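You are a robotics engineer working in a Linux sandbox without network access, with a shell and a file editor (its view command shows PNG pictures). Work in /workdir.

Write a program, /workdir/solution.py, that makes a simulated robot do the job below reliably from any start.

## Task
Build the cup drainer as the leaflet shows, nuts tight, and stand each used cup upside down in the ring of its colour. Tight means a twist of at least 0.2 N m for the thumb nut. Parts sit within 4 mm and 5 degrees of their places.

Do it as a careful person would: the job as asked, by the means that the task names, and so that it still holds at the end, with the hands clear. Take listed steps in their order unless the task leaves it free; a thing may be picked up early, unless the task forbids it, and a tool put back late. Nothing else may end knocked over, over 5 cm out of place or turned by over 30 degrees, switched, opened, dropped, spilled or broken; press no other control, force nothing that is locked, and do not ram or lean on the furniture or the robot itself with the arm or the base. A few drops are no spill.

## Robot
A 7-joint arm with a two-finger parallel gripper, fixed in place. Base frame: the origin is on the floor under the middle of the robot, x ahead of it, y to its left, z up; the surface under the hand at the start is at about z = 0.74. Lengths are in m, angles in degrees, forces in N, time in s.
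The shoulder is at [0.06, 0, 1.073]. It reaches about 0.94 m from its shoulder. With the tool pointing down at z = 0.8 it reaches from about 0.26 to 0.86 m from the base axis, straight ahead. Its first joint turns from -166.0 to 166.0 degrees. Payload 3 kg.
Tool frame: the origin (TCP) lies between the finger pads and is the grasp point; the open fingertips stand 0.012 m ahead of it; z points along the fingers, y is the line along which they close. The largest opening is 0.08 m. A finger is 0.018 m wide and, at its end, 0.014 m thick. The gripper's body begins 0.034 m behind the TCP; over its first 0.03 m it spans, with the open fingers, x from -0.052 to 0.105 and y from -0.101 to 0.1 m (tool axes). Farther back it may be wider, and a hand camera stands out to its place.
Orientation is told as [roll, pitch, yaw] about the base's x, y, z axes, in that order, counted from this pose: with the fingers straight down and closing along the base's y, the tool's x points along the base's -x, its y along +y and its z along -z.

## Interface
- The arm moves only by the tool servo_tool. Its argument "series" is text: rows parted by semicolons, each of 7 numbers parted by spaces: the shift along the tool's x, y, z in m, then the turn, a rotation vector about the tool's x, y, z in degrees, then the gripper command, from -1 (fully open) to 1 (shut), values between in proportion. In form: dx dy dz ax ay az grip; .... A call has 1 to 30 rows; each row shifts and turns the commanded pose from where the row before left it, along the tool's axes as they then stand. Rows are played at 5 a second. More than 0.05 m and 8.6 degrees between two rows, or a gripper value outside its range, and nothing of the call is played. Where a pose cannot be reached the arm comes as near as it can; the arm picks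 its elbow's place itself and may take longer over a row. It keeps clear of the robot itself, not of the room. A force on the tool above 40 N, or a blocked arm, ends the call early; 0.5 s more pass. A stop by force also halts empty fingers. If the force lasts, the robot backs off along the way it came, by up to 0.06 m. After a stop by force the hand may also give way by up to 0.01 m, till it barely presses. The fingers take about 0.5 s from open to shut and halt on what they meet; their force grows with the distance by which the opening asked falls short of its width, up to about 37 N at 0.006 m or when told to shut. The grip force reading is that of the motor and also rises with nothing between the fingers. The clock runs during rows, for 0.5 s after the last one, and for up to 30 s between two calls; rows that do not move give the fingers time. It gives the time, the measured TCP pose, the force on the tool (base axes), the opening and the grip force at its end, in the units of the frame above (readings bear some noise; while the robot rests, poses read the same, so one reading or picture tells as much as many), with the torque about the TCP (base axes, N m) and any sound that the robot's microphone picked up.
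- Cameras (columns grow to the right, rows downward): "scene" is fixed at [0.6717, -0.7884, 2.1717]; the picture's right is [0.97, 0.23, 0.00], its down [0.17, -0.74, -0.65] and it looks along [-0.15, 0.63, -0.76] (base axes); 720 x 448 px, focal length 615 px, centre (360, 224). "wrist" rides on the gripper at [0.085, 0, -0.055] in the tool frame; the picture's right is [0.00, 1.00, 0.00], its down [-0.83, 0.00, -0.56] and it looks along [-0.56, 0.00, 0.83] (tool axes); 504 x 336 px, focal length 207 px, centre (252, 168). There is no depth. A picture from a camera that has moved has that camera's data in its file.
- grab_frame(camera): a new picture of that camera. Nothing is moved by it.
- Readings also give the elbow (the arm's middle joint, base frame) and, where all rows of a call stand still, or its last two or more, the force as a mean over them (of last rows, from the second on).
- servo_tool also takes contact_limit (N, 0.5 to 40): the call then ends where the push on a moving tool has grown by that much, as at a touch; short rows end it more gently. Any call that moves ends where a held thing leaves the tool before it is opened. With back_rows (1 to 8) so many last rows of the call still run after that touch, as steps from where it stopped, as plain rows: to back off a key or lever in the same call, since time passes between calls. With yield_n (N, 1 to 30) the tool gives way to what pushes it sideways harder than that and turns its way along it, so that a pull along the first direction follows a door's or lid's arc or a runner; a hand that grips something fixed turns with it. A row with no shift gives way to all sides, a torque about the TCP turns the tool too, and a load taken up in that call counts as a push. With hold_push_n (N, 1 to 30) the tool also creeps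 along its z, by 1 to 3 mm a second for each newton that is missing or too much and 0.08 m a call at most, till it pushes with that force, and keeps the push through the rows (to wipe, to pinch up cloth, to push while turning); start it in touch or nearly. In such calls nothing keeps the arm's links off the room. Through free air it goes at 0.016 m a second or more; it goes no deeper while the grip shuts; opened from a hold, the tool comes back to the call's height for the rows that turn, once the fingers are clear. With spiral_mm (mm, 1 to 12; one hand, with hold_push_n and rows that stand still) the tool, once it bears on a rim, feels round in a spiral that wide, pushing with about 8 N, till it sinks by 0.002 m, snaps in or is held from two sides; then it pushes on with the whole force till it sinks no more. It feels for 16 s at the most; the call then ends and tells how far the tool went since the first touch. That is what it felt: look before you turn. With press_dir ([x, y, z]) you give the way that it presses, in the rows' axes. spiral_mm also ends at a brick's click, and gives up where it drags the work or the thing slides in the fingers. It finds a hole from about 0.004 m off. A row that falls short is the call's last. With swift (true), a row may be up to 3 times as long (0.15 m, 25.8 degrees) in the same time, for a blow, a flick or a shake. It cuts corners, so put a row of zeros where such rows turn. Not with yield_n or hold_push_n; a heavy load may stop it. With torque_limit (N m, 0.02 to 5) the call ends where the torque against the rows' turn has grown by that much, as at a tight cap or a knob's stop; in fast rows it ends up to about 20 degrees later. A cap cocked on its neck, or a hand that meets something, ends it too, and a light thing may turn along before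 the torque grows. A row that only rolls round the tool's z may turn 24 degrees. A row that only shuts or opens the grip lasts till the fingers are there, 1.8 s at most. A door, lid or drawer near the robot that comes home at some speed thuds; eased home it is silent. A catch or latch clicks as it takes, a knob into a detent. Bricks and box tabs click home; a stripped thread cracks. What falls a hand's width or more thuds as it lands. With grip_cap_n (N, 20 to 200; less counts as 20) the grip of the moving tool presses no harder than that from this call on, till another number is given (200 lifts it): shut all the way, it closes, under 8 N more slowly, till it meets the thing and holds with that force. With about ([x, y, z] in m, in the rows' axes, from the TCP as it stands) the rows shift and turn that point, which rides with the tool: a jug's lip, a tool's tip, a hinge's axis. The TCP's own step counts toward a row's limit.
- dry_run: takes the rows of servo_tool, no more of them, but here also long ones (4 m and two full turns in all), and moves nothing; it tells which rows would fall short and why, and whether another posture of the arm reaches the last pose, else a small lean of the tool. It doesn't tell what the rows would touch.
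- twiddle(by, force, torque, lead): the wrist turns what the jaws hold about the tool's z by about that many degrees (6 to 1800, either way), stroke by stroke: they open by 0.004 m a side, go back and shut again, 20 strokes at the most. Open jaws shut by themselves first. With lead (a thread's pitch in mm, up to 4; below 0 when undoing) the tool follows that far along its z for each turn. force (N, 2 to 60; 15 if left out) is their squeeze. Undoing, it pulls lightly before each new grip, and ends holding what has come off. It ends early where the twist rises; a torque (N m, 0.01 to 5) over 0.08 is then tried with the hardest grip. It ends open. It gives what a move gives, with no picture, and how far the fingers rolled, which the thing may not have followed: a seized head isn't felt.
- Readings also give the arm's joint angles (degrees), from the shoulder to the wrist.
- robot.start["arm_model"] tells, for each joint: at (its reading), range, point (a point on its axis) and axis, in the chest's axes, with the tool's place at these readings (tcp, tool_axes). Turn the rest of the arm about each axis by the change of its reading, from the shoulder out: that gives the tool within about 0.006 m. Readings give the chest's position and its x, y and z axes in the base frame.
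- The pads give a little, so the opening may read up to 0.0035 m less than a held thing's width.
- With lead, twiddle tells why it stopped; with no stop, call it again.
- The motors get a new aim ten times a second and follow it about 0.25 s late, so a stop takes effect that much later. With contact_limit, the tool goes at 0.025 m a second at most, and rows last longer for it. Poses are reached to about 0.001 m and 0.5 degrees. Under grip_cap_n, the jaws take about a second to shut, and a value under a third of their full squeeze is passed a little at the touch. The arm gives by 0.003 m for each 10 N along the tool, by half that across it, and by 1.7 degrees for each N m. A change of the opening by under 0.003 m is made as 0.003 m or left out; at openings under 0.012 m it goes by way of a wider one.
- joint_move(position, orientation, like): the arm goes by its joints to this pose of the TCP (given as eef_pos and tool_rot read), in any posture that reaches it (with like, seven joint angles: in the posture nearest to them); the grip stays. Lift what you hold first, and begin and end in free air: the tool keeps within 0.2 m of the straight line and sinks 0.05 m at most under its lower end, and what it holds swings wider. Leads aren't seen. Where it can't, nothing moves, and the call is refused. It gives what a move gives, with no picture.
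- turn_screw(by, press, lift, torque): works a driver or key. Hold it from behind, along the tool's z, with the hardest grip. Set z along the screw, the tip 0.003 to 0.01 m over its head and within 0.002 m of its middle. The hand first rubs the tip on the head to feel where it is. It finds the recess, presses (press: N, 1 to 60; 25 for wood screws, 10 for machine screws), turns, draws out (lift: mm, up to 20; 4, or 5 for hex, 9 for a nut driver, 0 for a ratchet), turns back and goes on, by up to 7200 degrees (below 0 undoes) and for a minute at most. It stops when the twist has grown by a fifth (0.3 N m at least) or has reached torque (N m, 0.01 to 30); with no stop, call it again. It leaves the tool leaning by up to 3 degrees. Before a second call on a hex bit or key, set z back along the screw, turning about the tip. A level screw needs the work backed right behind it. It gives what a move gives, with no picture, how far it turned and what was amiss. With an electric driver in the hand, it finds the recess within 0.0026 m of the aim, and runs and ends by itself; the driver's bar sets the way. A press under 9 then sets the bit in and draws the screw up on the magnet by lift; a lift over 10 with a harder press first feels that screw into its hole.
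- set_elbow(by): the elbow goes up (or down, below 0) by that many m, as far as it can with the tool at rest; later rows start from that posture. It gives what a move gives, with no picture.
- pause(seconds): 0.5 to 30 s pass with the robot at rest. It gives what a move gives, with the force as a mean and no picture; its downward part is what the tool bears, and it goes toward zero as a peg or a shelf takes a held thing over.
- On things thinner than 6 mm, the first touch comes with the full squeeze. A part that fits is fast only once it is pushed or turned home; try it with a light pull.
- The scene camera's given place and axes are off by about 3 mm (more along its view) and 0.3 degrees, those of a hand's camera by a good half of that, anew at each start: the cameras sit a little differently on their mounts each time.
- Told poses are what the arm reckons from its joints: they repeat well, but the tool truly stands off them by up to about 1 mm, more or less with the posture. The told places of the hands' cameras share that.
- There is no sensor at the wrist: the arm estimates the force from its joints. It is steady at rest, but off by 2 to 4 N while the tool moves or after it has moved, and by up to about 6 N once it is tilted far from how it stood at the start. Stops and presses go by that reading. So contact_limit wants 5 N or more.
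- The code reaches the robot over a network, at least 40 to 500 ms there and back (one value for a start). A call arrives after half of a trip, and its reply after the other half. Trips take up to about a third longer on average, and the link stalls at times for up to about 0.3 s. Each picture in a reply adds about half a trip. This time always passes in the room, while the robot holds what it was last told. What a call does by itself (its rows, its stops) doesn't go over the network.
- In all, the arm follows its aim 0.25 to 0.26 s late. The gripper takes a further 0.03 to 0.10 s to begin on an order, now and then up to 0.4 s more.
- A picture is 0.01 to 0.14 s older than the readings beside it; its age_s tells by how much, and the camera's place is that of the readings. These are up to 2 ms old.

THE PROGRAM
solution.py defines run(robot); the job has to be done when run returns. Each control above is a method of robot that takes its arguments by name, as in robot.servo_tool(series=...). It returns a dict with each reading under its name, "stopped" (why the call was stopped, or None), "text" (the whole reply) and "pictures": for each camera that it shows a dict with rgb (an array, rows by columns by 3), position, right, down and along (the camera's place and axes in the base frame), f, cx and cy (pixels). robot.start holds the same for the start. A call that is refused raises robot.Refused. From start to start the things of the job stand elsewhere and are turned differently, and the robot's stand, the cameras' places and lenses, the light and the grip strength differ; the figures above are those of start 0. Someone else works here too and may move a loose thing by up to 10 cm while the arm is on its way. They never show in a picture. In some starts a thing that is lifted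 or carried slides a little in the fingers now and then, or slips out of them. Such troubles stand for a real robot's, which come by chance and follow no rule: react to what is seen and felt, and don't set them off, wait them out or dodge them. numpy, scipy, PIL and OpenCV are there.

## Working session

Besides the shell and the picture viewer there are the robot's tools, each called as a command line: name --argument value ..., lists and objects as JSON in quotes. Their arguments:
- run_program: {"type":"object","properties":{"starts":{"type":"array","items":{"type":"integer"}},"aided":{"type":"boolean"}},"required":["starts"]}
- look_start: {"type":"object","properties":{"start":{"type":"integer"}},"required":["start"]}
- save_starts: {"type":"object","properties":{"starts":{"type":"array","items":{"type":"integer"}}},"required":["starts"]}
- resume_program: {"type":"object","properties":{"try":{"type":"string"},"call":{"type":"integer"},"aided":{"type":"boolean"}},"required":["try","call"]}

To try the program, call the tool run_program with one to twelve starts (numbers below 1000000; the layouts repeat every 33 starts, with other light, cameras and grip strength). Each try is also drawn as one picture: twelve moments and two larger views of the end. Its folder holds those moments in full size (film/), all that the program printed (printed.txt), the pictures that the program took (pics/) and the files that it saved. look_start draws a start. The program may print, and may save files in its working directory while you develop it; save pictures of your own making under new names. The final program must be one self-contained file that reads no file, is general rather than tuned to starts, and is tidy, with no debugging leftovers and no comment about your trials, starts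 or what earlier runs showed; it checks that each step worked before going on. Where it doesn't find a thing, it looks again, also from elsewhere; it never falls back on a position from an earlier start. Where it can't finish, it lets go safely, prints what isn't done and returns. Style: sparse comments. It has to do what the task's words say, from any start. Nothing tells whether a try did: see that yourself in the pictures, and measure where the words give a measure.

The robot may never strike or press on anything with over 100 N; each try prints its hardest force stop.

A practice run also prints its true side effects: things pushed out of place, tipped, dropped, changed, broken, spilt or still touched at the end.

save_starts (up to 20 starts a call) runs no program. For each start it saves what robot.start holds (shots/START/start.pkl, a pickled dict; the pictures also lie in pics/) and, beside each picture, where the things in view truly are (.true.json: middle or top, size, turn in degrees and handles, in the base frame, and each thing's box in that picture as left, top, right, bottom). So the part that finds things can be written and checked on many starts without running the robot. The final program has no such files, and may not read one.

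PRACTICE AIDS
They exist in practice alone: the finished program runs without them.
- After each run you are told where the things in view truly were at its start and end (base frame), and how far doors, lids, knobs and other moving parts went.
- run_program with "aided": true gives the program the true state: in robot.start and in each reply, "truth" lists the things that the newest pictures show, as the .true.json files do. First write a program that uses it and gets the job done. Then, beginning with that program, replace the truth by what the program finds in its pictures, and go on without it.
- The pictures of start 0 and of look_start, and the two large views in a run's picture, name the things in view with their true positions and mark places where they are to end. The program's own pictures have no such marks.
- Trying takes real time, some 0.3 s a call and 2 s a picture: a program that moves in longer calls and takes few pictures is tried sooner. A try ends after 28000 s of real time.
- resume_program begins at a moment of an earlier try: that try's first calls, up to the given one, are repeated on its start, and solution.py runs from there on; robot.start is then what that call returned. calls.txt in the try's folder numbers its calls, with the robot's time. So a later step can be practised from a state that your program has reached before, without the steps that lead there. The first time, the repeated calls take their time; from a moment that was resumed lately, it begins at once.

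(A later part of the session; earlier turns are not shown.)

run_program --starts '[0,1,2,7,8,9,10,12,13,23]' --aided true

```text
start 0: the program ran to its end; ended at 228 s after 161 calls; force stops 0; side effects: none; picture: runs/053_start0/film.png
truly, at the start (base frame, m): catch beaker middle [0.53, 0.139, 0.775], turned 65.0 degrees; drain hopper middle [0.381, 0.291, 0.765], turned -44.0 degrees; spacer tube middle [0.544, 0.026, 0.777], turned 55.0 degrees; spacer tube middle [0.71, 0.38, 0.777], turned 96.0 degrees; used orange cup middle [0.503, 0.571, 0.78], turned -19.0 degrees; used teal cup middle [0.315, 0.561, 0.78], turned -12.0 degrees; used green cup middle [0.229, 0.473, 0.78], turned -65.0 degrees; thumb nut middle [0.789, 0.294, 0.747], turned 24.0 degrees; thumb nut middle [0.69, 0.188, 0.747], turned -1.0 degrees
truly, at the end (base frame, m): catch beaker middle [0.48, 0.396, 0.795], turned 41.0 degrees; drain hopper middle [0.481, 0.396, 0.86], turned -45.0 degrees; spacer tube middle [0.581, 0.296, 0.797], turned 120.0 degrees; spacer tube middle [0.381, 0.497, 0.797], turned 69.0 degrees; used orange cup middle [0.503, 0.571, 0.78], turned -19.0 degrees; used teal cup middle [0.315, 0.561, 0.78], turned -12.0 degrees; used green cup middle [0.229, 0.473, 0.78], turned -65.0 degrees; thumb nut middle [0.789, 0.294, 0.747], turned 24.0 degrees; thumb nut middle [0.69, 0.188, 0.747], turned -1.0 degrees; peg board middle [0.665, 0.262, 0.753], turned -45.0 degrees; drainer leaflet middle [0.683, 0.642, 0.873], turned -50.0 degrees
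truly, parts that move: red mailer left inner wall turns from 90 (shut) to 0 (open) degrees: 0 at the start, 0 to 0 on the way, 0 at the end; red mailer left wall top turns from 90 (shut) to 0 (open) degrees: 0 at the start, 0 to 0 on the way, 0 at the end; red mailer left back ear turns from 90 (shut) to 0 (open) degrees: 0 at the start, 0 to 0 on the way, 0 at the end; red mailer left outer wall turns from 90 (shut) to 0 (open) degrees: -0 at the start, -0 to -0 on the way, -0 at the end; red mailer left lid wing turns from 90 (shut) to 0 (open) degrees: 0 at the start, 0 to 0 on the way, 0 at the end; red mailer left front ear turns from 90 (shut) to 0 (open) degrees: -0 at the start, -0 to -0 on the way, -0 at the end; red mailer back wall turns from 90 (shut) to 0 (open) degrees: -0 at the start, -0 to -0 on the way, -0 at the end; red mailer tuck flap turns from 90 (shut) to 0 (open) degrees: -0 at the start, -0 to -0 on the way, -0 at the end
the hopper is not in the fingers x1 | placed ['beaker', 'first spacer', 'second spacer', 'hopper'] x1 | Not done: first nut, second nut, orange cup, teal cup, green cup x1

start 1: the program ran to its end; ended at 239 s after 162 calls; force stops 0; side effects: none; picture: runs/053_start1/film.png
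truly, at the start (base frame, m): catch beaker middle [0.52, 0.509, 0.775], turned 60.0 degrees; drain hopper middle [0.266, 0.437, 0.765], turned -40.0 degrees; spacer tube middle [0.279, 0.301, 0.777], turned -94.0 degrees; spacer tube middle [0.65, 0.467, 0.777], turned -162.0 degrees; used orange cup middle [0.181, 0.72, 0.78], turned 83.0 degrees; used teal cup middle [0.341, 0.664, 0.78], turned -157.0 degrees; used green cup middle [0.086, 0.609, 0.78], turned 46.0 degrees; thumb nut middle [0.413, 0.618, 0.747], turned 30.0 degrees; thumb nut middle [0.612, 0.405, 0.747], turned -155.0 degrees; red mailer left front ear middle [0.517, 0.134, 0.741], turned to -0.0 degrees (shut 90.0, open 0.0); red mailer front wall middle [0.593, 0.056, 0.741], turned to 0.0 degrees (shut 90.0, open 0.0); red mailer left wall top middle [0.547, 0.223, 0.741], turned to 0.0 degrees (shut 90.0, open 0.0); red mailer left inner wall middle [0.525, 0.246, 0.741], turned to 0.0 degrees (shut 90.0, open 0.0); red mailer left outer wall middle [0.571, 0.2, 0.741], turned to -0.0 degrees (shut 90.0, open 0.0); red mailer middle [0.654, 0.117, 0.741], turned -45.0 degrees; red mailer left back ear middle [0.636, 0.254, 0.741], turned to 0.0 degrees (shut 90.0, open 0.0)
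truly, at the end (base frame, m): catch beaker middle [0.339, 0.539, 0.795], turned 72.0 degrees; drain hopper middle [0.34, 0.537, 0.86], turned -45.0 degrees; spacer tube middle [0.439, 0.437, 0.797], turned -160.0 degrees; spacer tube middle [0.239, 0.637, 0.797], turned -154.0 degrees; used orange cup middle [0.181, 0.72, 0.78], turned 83.0 degrees; used teal cup middle [0.341, 0.664, 0.78], turned -157.0 degrees; used green cup middle [0.086, 0.609, 0.78], turned 46.0 degrees; thumb nut middle [0.413, 0.618, 0.747], turned 30.0 degrees; thumb nut middle [0.612, 0.405, 0.747], turned -155.0 degrees; drainer leaflet middle [0.518, 0.778, 0.873], turned -37.0 degrees; peg board middle [0.523, 0.403, 0.753], turned -45.0 degrees
truly, parts that move: red mailer left front ear turns from 90 (shut) to 0 (open) degrees: -0 at the start, -0 to -0 on the way, -0 at the end; red mailer front wall turns from 90 (shut) to 0 (open) degrees: 0 at the start, 0 to 0 on the way, 0 at the end; red mailer left wall top turns from 90 (shut) to 0 (open) degrees: 0 at the start, 0 to 0 on the way, 0 at the end; red mailer left inner wall turns from 90 (shut) to 0 (open) degrees: 0 at the start, 0 to 0 on the way, 0 at the end; red mailer left outer wall turns from 90 (shut) to 0 (open) degrees: -0 at the start, -0 to -0 on the way, -0 at the end; red mailer left back ear turns from 90 (shut) to 0 (open) degrees: 0 at the start, 0 to 0 on the way, 0 at the end; red mailer left lid wing turns from 90 (shut) to 0 (open) degrees: 0 at the start, 0 to 0 on the way, 0 at the end; red mailer back wall turns from 90 (shut) to 0 (open) degrees: -0 at the start, -0 to -0 on the way, -0 at the end
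the hopper is not in the fingers x1 | placed ['beaker', 'first spacer', 'second spacer', 'hopper'] x1 | Not done: first nut, second nut, orange cup, teal cup, green cup x1

start 2: the program ran to its end; ended at 1231 s after 526 calls; force stops 0; side effects: drainer hopper on the floor; picture: runs/053_start2/film.png
truly, at the start (base frame, m): catch beaker middle [0.497, 0.123, 0.775], turned 58.0 degrees; drain hopper middle [0.32, 0.284, 0.765], turned -37.0 degrees; spacer tube middle [0.455, 0.477, 0.777], turned 84.0 degrees; spacer tube middle [0.719, 0.367, 0.777], turned -172.0 degrees; used orange cup middle [0.365, 0.561, 0.78], turned 35.0 degrees; used teal cup middle [0.235, 0.57, 0.78], turned -56.0 degrees; used green cup middle [0.142, 0.459, 0.78], turned 127.0 degrees; thumb nut middle [0.727, 0.239, 0.747], turned 65.0 degrees; thumb nut middle [0.573, 0.414, 0.747], turned -164.0 degrees
truly, at the end (base frame, m): catch beaker middle [0.41, 0.396, 0.795], turned 52.0 degrees; drain hopper middle [0.077, 0.405, 0.025], turned 134.0 degrees; spacer tube middle [0.31, 0.496, 0.797], turned 66.0 degrees; spacer tube middle [0.51, 0.296, 0.797], turned 144.0 degrees; used orange cup middle [0.664, 0.169, 0.78], turned -135.0 degrees; used teal cup middle [0.235, 0.57, 0.78], turned -56.0 degrees; used green cup middle [0.142, 0.459, 0.78], turned 127.0 degrees; thumb nut middle [0.727, 0.239, 0.747], turned 65.0 degrees; thumb nut middle [0.573, 0.414, 0.747], turned -164.0 degrees; drainer leaflet middle [0.589, 0.633, 0.873], turned -47.0 degrees; peg board middle [0.594, 0.262, 0.753], turned -45.0 degrees
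truly, parts that move: red mailer left inner wall turns from 90 (shut) to 0 (open) degrees: 0 at the start, 0 to 0 on the way, 0 at the end; red mailer left wall top turns from 90 (shut) to 0 (open) degrees: 0 at the start, 0 to 0 on the way, 0 at the end; red mailer left outer wall turns from 90 (shut) to 0 (open) degrees: -0 at the start, -0 to -0 on the way, -0 at the end; red mailer left back ear turns from 90 (shut) to 0 (open) degrees: 0 at the start, 0 to 0 on the way, 0 at the end; red mailer left front ear turns from 90 (shut) to 0 (open) degrees: -0 at the start, -0 to -0 on the way, -0 at the end; red mailer left lid wing turns from 90 (shut) to 0 (open) degrees: 0 at the start, 0 to 0 on the way, 0 at the end; red mailer front wall turns from 90 (shut) to 0 (open) degrees: 0 at the start, 0 to 0 on the way, 0 at the end; red mailer tuck flap turns from 90 (shut) to 0 (open) degrees: -0 at the start, -0 to -0 on the way, -0 at the end
the hopper was not found x12 | placed ['beaker', 'first spacer', 'second spacer'] x1 | Not done: hopper, first nut, second nut, orange cup, teal cup, green c x1

start 7: the program ran to its end; ended at 314 s after 191 calls; force stops 0; side effects: none; picture: runs/053_start7/film.png
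truly, at the start (base frame, m): catch beaker middle [0.546, 0.038, 0.775], turned 99.0 degrees; drain hopper middle [0.385, 0.196, 0.765], turned -37.0 degrees; spacer tube middle [0.811, 0.226, 0.777], turned -165.0 degrees; spacer tube middle [0.76, 0.106, 0.777], turned 146.0 degrees; used orange cup middle [0.282, 0.457, 0.78], turned 76.0 degrees; used teal cup middle [0.495, 0.461, 0.78], turned 82.0 degrees; used green cup middle [0.391, 0.575, 0.78], turned 174.0 degrees; thumb nut middle [0.745, 0.197, 0.747], turned -162.0 degrees; thumb nut middle [0.582, 0.35, 0.747], turned 69.0 degrees
truly, at the end (base frame, m): catch beaker middle [0.481, 0.325, 0.795], turned 134.0 degrees; drain hopper middle [0.481, 0.325, 0.86], turned -45.0 degrees; spacer tube middle [0.581, 0.224, 0.797], turned 107.0 degrees; spacer tube middle [0.381, 0.426, 0.797], turned -123.0 degrees; used orange cup middle [0.282, 0.457, 0.78], turned 76.0 degrees; used teal cup middle [0.495, 0.461, 0.78], turned 82.0 degrees; used green cup middle [0.391, 0.575, 0.78], turned 174.0 degrees; thumb nut middle [0.745, 0.197, 0.747], turned -162.0 degrees; thumb nut middle [0.736, 0.069, 0.747], turned -110.0 degrees; drainer leaflet middle [0.687, 0.535, 0.873], turned -41.0 degrees; peg board middle [0.665, 0.191, 0.753], turned -45.0 degrees
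truly, parts that move: red mailer left inner wall turns from 90 (shut) to 0 (open) degrees: 0 at the start, 0 to 0 on the way, 0 at the end; red mailer left wall top turns from 90 (shut) to 0 (open) degrees: 0 at the start, 0 to 0 on the way, 0 at the end; red mailer left outer wall turns from 90 (shut) to 0 (open) degrees: -0 at the start, -0 to -0 on the way, -0 at the end; red mailer left back ear turns from 90 (shut) to 0 (open) degrees: 0 at the start, 0 to 0 on the way, 0 at the end; red mailer left front ear turns from 90 (shut) to 0 (open) degrees: -0 at the start, -0 to -0 on the way, -0 at the end; red mailer left lid wing turns from 90 (shut) to 0 (open) degrees: 0 at the start, 0 to 0 on the way, 0 at the end; red mailer front wall turns from 90 (shut) to 0 (open) degrees: 0 at the start, 0 to 0 on the way, 0 at the end; red mailer tuck flap turns from 90 (shut) to 0 (open) degrees: -0 at the start, -0 to -0 on the way, -0 at the end
the hopper is not in the fingers x1 | placed ['beaker', 'first spacer', 'second spacer', 'hopper'] x1 | Not done: first nut, second nut, orange cup, teal cup, green cup x1

start 8: the program did not end by itself; ended at 182 s after 112 calls; force stops 0; side effects: drainer nut is still touched; picture: runs/053_start8/film.png
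truly, at the start (base frame, m): catch beaker middle [0.542, 0.308, 0.775], turned 164.0 degrees; drain hopper middle [0.167, 0.349, 0.765], turned -38.0 degrees; spacer tube middle [0.278, 0.361, 0.777], turned 18.0 degrees; spacer tube middle [0.335, 0.105, 0.78], turned 17.0 degrees; used orange cup middle [0.169, 0.683, 0.78], turned 167.0 degrees; used teal cup middle [0.279, 0.615, 0.78], turned 127.0 degrees; used green cup middle [0.021, 0.524, 0.78], turned 40.0 degrees; thumb nut middle [0.463, 0.388, 0.757], turned 147.0 degrees; thumb nut middle [0.369, 0.477, 0.747], turned -82.0 degrees; peg board middle [0.441, 0.335, 0.753], turned -48.0 degrees; red mailer left lid wing middle [0.522, 0.234, 0.741], turned to 0.0 degrees (shut 90.0, open 0.0); drainer leaflet middle [0.494, 0.657, 0.873], turned -52.0 degrees
truly, at the end (base frame, m): catch beaker middle [0.269, 0.467, 0.795], turned -121.0 degrees; drain hopper middle [0.167, 0.349, 0.765], turned -38.0 degrees; spacer tube middle [0.169, 0.567, 0.797], turned 57.0 degrees; spacer tube middle [0.37, 0.366, 0.797], turned 32.0 degrees; used orange cup middle [0.169, 0.683, 0.78], turned 167.0 degrees; used teal cup middle [0.279, 0.615, 0.78], turned 127.0 degrees; used green cup middle [0.021, 0.524, 0.78], turned 40.0 degrees; thumb nut middle [0.463, 0.388, 0.757], turned 147.0 degrees; thumb nut middle [0.37, 0.477, 0.778], turned -81.0 degrees; peg board middle [0.441, 0.335, 0.753], turned -48.0 degrees; drainer leaflet middle [0.494, 0.657, 0.873], turned -52.0 degrees; red mailer left lid wing middle [0.522, 0.234, 0.742], turned to -0.0 degrees (shut 90.0, open 0.0); red mailer left back ear middle [0.474, 0.161, 0.742], turned to -0.0 degrees (shut 90.0, open 0.0); red mailer tuck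 flap middle [0.645, 0.262, 0.742], turned to 0.0 degrees (shut 90.0, open 0.0); red mailer left inner wall middle [0.371, 0.116, 0.741], turned to 0.0 degrees (shut 90.0, open 0.0); red mailer lid middle [0.61, 0.19, 0.742], turned to 0.0 degrees (shut 90.0, open 0.0)
truly, parts that move: red mailer left lid wing turns from 90 (shut) to 0 (open) degrees: 0 at the start, 0 to 0 on the way, -0 at the end; red mailer left inner wall turns from 90 (shut) to 0 (open) degrees: -0 at the start, -0 to -0 on the way, 0 at the end; red mailer left back ear turns from 90 (shut) to 0 (open) degrees: 0 at the start, 0 to 0 on the way, -0 at the end; red mailer left wall top turns from 90 (shut) to 0 (open) degrees: -0 at the start, -0 to -0 on the way, 0 at the end; red mailer left outer wall turns from 90 (shut) to 0 (open) degrees: 0 at the start, 0 to 0 on the way, -0 at the end; red mailer lid turns from 90 (shut) to 0 (open) degrees: -0 at the start, -0 to -0 on the way, 0 at the end; red mailer back wall turns from 90 (shut) to 0 (open) degrees: -0 at the start, -0 to -0 on the way, -0 at the end; red mailer tuck flap turns from 90 (shut) to 0 (open) degrees: -0 at the start, -0 to -0 on the way, 0 at the end

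start 9: the program ran to its end; ended at 235 s after 162 calls; force stops 0; side effects: none; picture: runs/053_start9/film.png
truly, at the start (base frame, m): catch beaker middle [0.598, 0.083, 0.775], turned -54.0 degrees; drain hopper middle [0.377, 0.295, 0.765], turned -34.0 degrees; spacer tube middle [0.594, 0.194, 0.777], turned -143.0 degrees; spacer tube middle [0.807, 0.253, 0.777], turned 24.0 degrees; used orange cup middle [0.299, 0.547, 0.78], turned 19.0 degrees; used teal cup middle [0.41, 0.61, 0.78], turned -138.0 degrees; used green cup middle [0.238, 0.463, 0.78], turned -130.0 degrees; thumb nut middle [0.641, 0.327, 0.747], turned 18.0 degrees; thumb nut middle [0.61, 0.424, 0.747], turned -129.0 degrees
truly, at the end (base frame, m): catch beaker middle [0.481, 0.396, 0.795], turned -10.0 degrees; drain hopper middle [0.481, 0.397, 0.86], turned -45.0 degrees; spacer tube middle [0.381, 0.496, 0.797], turned -158.0 degrees; spacer tube middle [0.581, 0.296, 0.797], turned 20.0 degrees; used orange cup middle [0.299, 0.547, 0.78], turned 19.0 degrees; used teal cup middle [0.41, 0.61, 0.78], turned -138.0 degrees; used green cup middle [0.239, 0.463, 0.78], turned -127.0 degrees; thumb nut middle [0.641, 0.327, 0.747], turned 18.0 degrees; thumb nut middle [0.61, 0.424, 0.747], turned -129.0 degrees; drainer leaflet middle [0.739, 0.564, 0.873], turned -59.0 degrees; peg board middle [0.682, 0.26, 0.753], turned -37.0 degrees
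truly, parts that move: red mailer left inner wall turns from 90 (shut) to 0 (open) degrees: 0 at the start, 0 to 0 on the way, 0 at the end; red mailer left wall top turns from 90 (shut) to 0 (open) degrees: 0 at the start, 0 to 0 on the way, 0 at the end; red mailer left front ear turns from 90 (shut) to 0 (open) degrees: -0 at the start, -0 to -0 on the way, -0 at the end; red mailer left outer wall turns from 90 (shut) to 0 (open) degrees: -0 at the start, -0 to -0 on the way, -0 at the end; red mailer left back ear turns from 90 (shut) to 0 (open) degrees: 0 at the start, 0 to 0 on the way, 0 at the end; red mailer front wall turns from 90 (shut) to 0 (open) degrees: 0 at the start, 0 to 0 on the way, 0 at the end; red mailer left lid wing turns from 90 (shut) to 0 (open) degrees: 0 at the start, 0 to 0 on the way, 0 at the end; red mailer back wall turns from 90 (shut) to 0 (open) degrees: -0 at the start, -0 to -0 on the way, -0 at the end
the hopper is not in the fingers x1 | placed ['beaker', 'first spacer', 'second spacer', 'hopper'] x1 | Not done: first nut, second nut, orange cup, teal cup, green cup x1

start 10: the program ran to its end; ended at 1167 s after 533 calls; force stops 0; side effects: drainer hopper on the floor; picture: runs/053_start10/film.png
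truly, at the start (base frame, m): catch beaker middle [0.369, 0.338, 0.775], turned -162.0 degrees; drain hopper middle [0.18, 0.514, 0.765], turned -52.0 degrees; spacer tube middle [0.333, 0.739, 0.777], turned -92.0 degrees; spacer tube middle [0.351, 0.261, 0.777], turned -45.0 degrees; used orange cup middle [0.094, 0.767, 0.78], turned -58.0 degrees; used teal cup middle [0.372, 0.669, 0.78], turned -93.0 degrees; used green cup middle [0.027, 0.696, 0.78], turned -45.0 degrees; thumb nut middle [0.258, 0.734, 0.747], turned 82.0 degrees; thumb nut middle [0.634, 0.567, 0.747], turned -25.0 degrees; red mailer left inner wall middle [0.454, 0.317, 0.741], turned to 0.0 degrees (shut 90.0, open 0.0); peg board middle [0.453, 0.474, 0.753], turned -45.0 degrees; red mailer left wall top middle [0.477, 0.294, 0.741], turned to 0.0 degrees (shut 90.0, open 0.0); red mailer left outer wall middle [0.5, 0.271, 0.741], turned to -0.0 degrees (shut 90.0, open 0.0); red mailer left front ear middle [0.446, 0.205, 0.741], turned to -0.0 degrees (shut 90.0, open 0.0)
truly, at the end (base frame, m): catch beaker middle [0.269, 0.608, 0.795], turned -158.0 degrees; drain hopper middle [-0.148, 0.25, 0.059], turned -20.0 degrees; spacer tube middle [0.168, 0.709, 0.797], turned -88.0 degrees; spacer tube middle [0.369, 0.508, 0.797], turned -90.0 degrees; used orange cup middle [0.094, 0.767, 0.78], turned -58.0 degrees; used teal cup middle [0.372, 0.669, 0.78], turned -93.0 degrees; used green cup middle [0.027, 0.696, 0.78], turned -45.0 degrees; thumb nut middle [0.566, 0.395, 0.747], turned 13.0 degrees; thumb nut middle [0.634, 0.567, 0.747], turned -25.0 degrees; drainer leaflet middle [0.489, 0.791, 0.873], turned -42.0 degrees; peg board middle [0.453, 0.474, 0.753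], turned -45.0 degrees
truly, parts that move: red mailer left inner wall turns from 90 (shut) to 0 (open) degrees: 0 at the start, 0 to 0 on the way, 0 at the end; red mailer left wall top turns from 90 (shut) to 0 (open) degrees: 0 at the start, 0 to 0 on the way, 0 at the end; red mailer left outer wall turns from 90 (shut) to 0 (open) degrees: -0 at the start, -0 to -0 on the way, -0 at the end; red mailer left front ear turns from 90 (shut) to 0 (open) degrees: -0 at the start, -0 to -0 on the way, -0 at the end; red mailer left back ear turns from 90 (shut) to 0 (open) degrees: 0 at the start, 0 to 0 on the way, 0 at the end; red mailer left lid wing turns from 90 (shut) to 0 (open) degrees: 0 at the start, 0 to 0 on the way, 0 at the end; red mailer back wall turns from 90 (shut) to 0 (open) degrees: -0 at the start, -0 to -0 on the way, -0 at the end; red mailer front wall turns from 90 (shut) to 0 (open) degrees: 0 at the start, 0 to 0 on the way, 0 at the end
the hopper was not found x12 | placed ['beaker', 'second spacer', 'first spacer'] x1 | Not done: hopper, first nut, second nut, orange cup, teal cup, green c x1

start 12: the program ran to its end; ended at 428 s after 234 calls; force stops 0; side effects: none; picture: runs/053_start12/film.png
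truly, at the start (base frame, m): catch beaker middle [0.718, 0.28, 0.775], turned 57.0 degrees; drain hopper middle [0.339, 0.359, 0.765], turned 132.0 degrees; spacer tube middle [0.595, 0.393, 0.777], turned 22.0 degrees; spacer tube middle [0.432, 0.162, 0.777], turned -148.0 degrees; used orange cup middle [0.176, 0.546, 0.78], turned 33.0 degrees; used teal cup middle [0.353, 0.711, 0.78], turned 13.0 degrees; used green cup middle [0.414, 0.608, 0.78], turned 65.0 degrees; thumb nut middle [0.636, 0.252, 0.747], turned 63.0 degrees; thumb nut middle [0.566, 0.497, 0.747], turned 27.0 degrees; red mailer left front ear middle [0.587, 0.064, 0.741], turned to -0.0 degrees (shut 90.0, open 0.0); red mailer left wall top middle [0.618, 0.153, 0.741], turned to 0.0 degrees (shut 90.0, open 0.0); red mailer left outer wall middle [0.641, 0.129, 0.741], turned to -0.0 degrees (shut 90.0, open 0.0); red mailer front wall middle [0.664, -0.015, 0.741], turned to 0.0 degrees (shut 90.0, open 0.0); red mailer left inner wall middle [0.595, 0.175, 0.741], turned to 0.0 degrees (shut 90.0, open 0.0); red mailer middle [0.725, 0.046, 0.741], turned -45.0 degrees; red mailer left back ear middle [0.707, 0.184, 0.741], turned to 0.0 degrees (shut 90.0, open 0.0)
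truly, at the end (base frame, m): catch beaker middle [0.411, 0.467, 0.795], turned 14.0 degrees; drain hopper middle [0.41, 0.467, 0.86], turned -45.0 degrees; spacer tube middle [0.51, 0.366, 0.797], turned -57.0 degrees; spacer tube middle [0.309, 0.567, 0.797], turned -56.0 degrees; used orange cup middle [0.176, 0.546, 0.78], turned 33.0 degrees; used teal cup middle [0.353, 0.711, 0.78], turned 13.0 degrees; used green cup middle [0.414, 0.608, 0.78], turned 65.0 degrees; thumb nut middle [0.636, 0.252, 0.747], turned 63.0 degrees; thumb nut middle [0.736, 0.253, 0.747], turned 18.0 degrees; drainer leaflet middle [0.682, 0.593, 0.873], turned -49.0 degrees; peg board middle [0.594, 0.332, 0.753], turned -45.0 degrees
truly, parts that move: red mailer left front ear turns from 90 (shut) to 0 (open) degrees: -0 at the start, -0 to -0 on the way, -0 at the end; red mailer left wall top turns from 90 (shut) to 0 (open) degrees: 0 at the start, 0 to 0 on the way, -0 at the end; red mailer left outer wall turns from 90 (shut) to 0 (open) degrees: -0 at the start, -0 to -0 on the way, 0 at the end; red mailer front wall turns from 90 (shut) to 0 (open) degrees: 0 at the start, 0 to 0 on the way, 0 at the end; red mailer left inner wall turns from 90 (shut) to 0 (open) degrees: 0 at the start, 0 to 0 on the way, -0 at the end; red mailer left back ear turns from 90 (shut) to 0 (open) degrees: 0 at the start, 0 to 0 on the way, 0 at the end; red mailer back wall turns from 90 (shut) to 0 (open) degrees: -0 at the start, -0 to -0 on the way, -0 at the end; red mailer left lid wing turns from 90 (shut) to 0 (open) degrees: 0 at the start, 0 to 0 on the way, -0 at the end
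not where it was: beaker x1 | not where it was: second nut x1 | the hopper is not in the fingers x1 | placed ['beaker', 'second spacer', 'first spacer', 'hopper'] x1 | Not done: first nut, second nut, orange cup, teal cup, green cup x1

start 13: the program ran to its end; ended at 1263 s after 526 calls; force stops 0; side effects: drainer hopper on the floor; picture: runs/053_start13/film.png
truly, at the start (base frame, m): catch beaker middle [0.771, 0.244, 0.775], turned 149.0 degrees; drain hopper middle [0.387, 0.274, 0.765], turned 121.0 degrees; spacer tube middle [0.64, 0.332, 0.777], turned 92.0 degrees; spacer tube middle [0.67, 0.172, 0.777], turned -122.0 degrees; used orange cup middle [0.327, 0.574, 0.78], turned 123.0 degrees; used teal cup middle [0.624, 0.43, 0.78], turned -83.0 degrees; used green cup middle [0.212, 0.48, 0.78], turned 13.0 degrees; thumb nut middle [0.536, 0.523, 0.747], turned 38.0 degrees; thumb nut middle [0.552, 0.151, 0.747], turned 25.0 degrees
truly, at the end (base frame, m): catch beaker middle [0.481, 0.397, 0.795], turned 173.0 degrees; spacer tube middle [0.38, 0.496, 0.797], turned -24.0 degrees; spacer tube middle [0.581, 0.295, 0.797], turned -138.0 degrees; used orange cup middle [0.327, 0.574, 0.78], turned 123.0 degrees; used teal cup middle [0.624, 0.43, 0.78], turned -83.0 degrees; used green cup middle [0.212, 0.48, 0.78], turned 13.0 degrees; thumb nut middle [0.735, 0.169, 0.747], turned -123.0 degrees; thumb nut middle [0.552, 0.151, 0.747], turned 25.0 degrees; peg board middle [0.665, 0.262, 0.753], turned -45.0 degrees; drainer leaflet middle [0.639, 0.656, 0.873], turned -43.0 degrees
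truly, parts that move: red mailer left inner wall turns from 90 (shut) to 0 (open) degrees: 0 at the start, 0 to 0 on the way, 0 at the end; red mailer left wall top turns from 90 (shut) to 0 (open) degrees: 0 at the start, 0 to 0 on the way, 0 at the end; red mailer left outer wall turns from 90 (shut) to 0 (open) degrees: -0 at the start, -0 to -0 on the way, -0 at the end; red mailer left back ear turns from 90 (shut) to 0 (open) degrees: 0 at the start, 0 to 0 on the way, 0 at the end; red mailer left front ear turns from 90 (shut) to 0 (open) degrees: -0 at the start, -0 to -0 on the way, -0 at the end; red mailer left lid wing turns from 90 (shut) to 0 (open) degrees: 0 at the start, 0 to 0 on the way, 0 at the end; red mailer back wall turns from 90 (shut) to 0 (open) degrees: -0 at the start, -0 to -0 on the way, -0 at the end; red mailer lid turns from 90 (shut) to 0 (open) degrees: -0 at the start, -0 to -0 on the way, -0 at the end
the hopper was not found x12 | placed ['beaker', 'second spacer', 'first spacer'] x1 | Not done: hopper, first nut, second nut, orange cup, teal cup, green c x1

start 23: the program ran to its end; ended at 341 s after 164 calls; force stops 0; side effects: none; picture: runs/053_start23/film.png
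truly, at the start (base frame, m): catch beaker middle [0.522, 0.528, 0.775], turned 104.0 degrees; drain hopper middle [0.23, 0.447, 0.765], turned 127.0 degrees; spacer tube middle [0.354, 0.654, 0.777], turned 68.0 degrees; spacer tube middle [0.643, 0.501, 0.777], turned -109.0 degrees; used orange cup middle [0.142, 0.713, 0.78], turned 176.0 degrees; used teal cup middle [0.297, 0.74, 0.78], turned 130.0 degrees; used green cup middle [0.063, 0.594, 0.78], turned -42.0 degrees; thumb nut middle [0.397, 0.336, 0.747], turned 145.0 degrees; thumb nut middle [0.425, 0.624, 0.747], turned 29.0 degrees
truly, at the end (base frame, m): catch beaker middle [0.307, 0.611, 0.786], turned -157.0 degrees; drain hopper middle [0.294, 0.451, 0.776], turned 28.0 degrees; spacer tube middle [0.439, 0.438, 0.797], turned 57.0 degrees; spacer tube middle [0.239, 0.638, 0.797], turned -92.0 degrees; used orange cup middle [0.142, 0.713, 0.78], turned 176.0 degrees; used teal cup middle [0.297, 0.74, 0.78], turned 130.0 degrees; used green cup middle [0.063, 0.594, 0.78], turned -42.0 degrees; thumb nut middle [0.397, 0.336, 0.747], turned 145.0 degrees; thumb nut middle [0.425, 0.624, 0.747], turned 29.0 degrees; peg board middle [0.523, 0.403, 0.753], turned -45.0 degrees; drainer leaflet middle [0.529, 0.786, 0.873], turned -37.0 degrees; red mailer left inner wall middle [0.525, 0.246, 0.741], turned to 0.0 degrees (shut 90.0, open 0.0); red mailer left wall top middle [0.547, 0.223, 0.741], turned to 0.0 degrees (shut 90.0, open 0.0)
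truly, parts that move: red mailer left inner wall turns from 90 (shut) to 0 (open) degrees: 0 at the start, 0 to 0 on the way, 0 at the end; red mailer left wall top turns from 90 (shut) to 0 (open) degrees: 0 at the start, 0 to 0 on the way, 0 at the end; red mailer left outer wall turns from 90 (shut) to 0 (open) degrees: -0 at the start, -0 to -0 on the way, -0 at the end; red mailer left back ear turns from 90 (shut) to 0 (open) degrees: 0 at the start, 0 to 0 on the way, 0 at the end; red mailer left front ear turns from 90 (shut) to 0 (open) degrees: -0 at the start, -0 to -0 on the way, -0 at the end; red mailer left lid wing turns from 90 (shut) to 0 (open) degrees: 0 at the start, 0 to 0 on the way, 0 at the end; red mailer back wall turns from 90 (shut) to 0 (open) degrees: -0 at the start, -0 to -0 on the way, -0 at the end; red mailer tuck flap turns from 90 (shut) to 0 (open) degrees: -0 at the start, -0 to -0 on the way, -0 at the end
No view: there is no free path x5 | there is no place to look from x1 | there is no free path x47 | Stopped: there is no place to look from x1 | Not done: hopper, first nut, second nut, orange cup, teal cup, green c x1
```

```bash
cd /workdir; ls; ls runs | tail -30; cat runs/053_start8/printed.txt | tail -20; tail -15 runs/053_start8/calls.txt; tail -30 runs/053_start8/log.txt
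```

```text
dev
pics
runs
shots
solution.py
solution_src.py
src
src_ctx3
start0
view
050_start49
050_start55
050_start59
050_start65
051_start49
051_start59
051_start66
051_start68
051_start69
051_start71
051_start73
051_start79
052_start59
052_start71
052_start72
052_start84
052_start85
052_start88
052_start90
052_start97
053_start0
053_start1
053_start10
053_start12
053_start13
053_start2
053_start23
053_start7
053_start8
053_start9
98 166.3 s joint_move
99 168.5 s joint_move
100 170.6 s joint_move
101 171.6 s servo_tool
102 172.4 s servo_tool
103 172.5 s grab_frame
104 173.7 s servo_tool
105 176.5 s servo_tool
106 177.3 s servo_tool
107 177.4 s grab_frame
108 178.7 s servo_tool
109 179.7 s servo_tool
110 180.7 s servo_tool
111 181.5 s servo_tool
112 181.6 s grab_frametail: cannot open 'runs/053_start8/log.txt' for reading: No such file or directory
```

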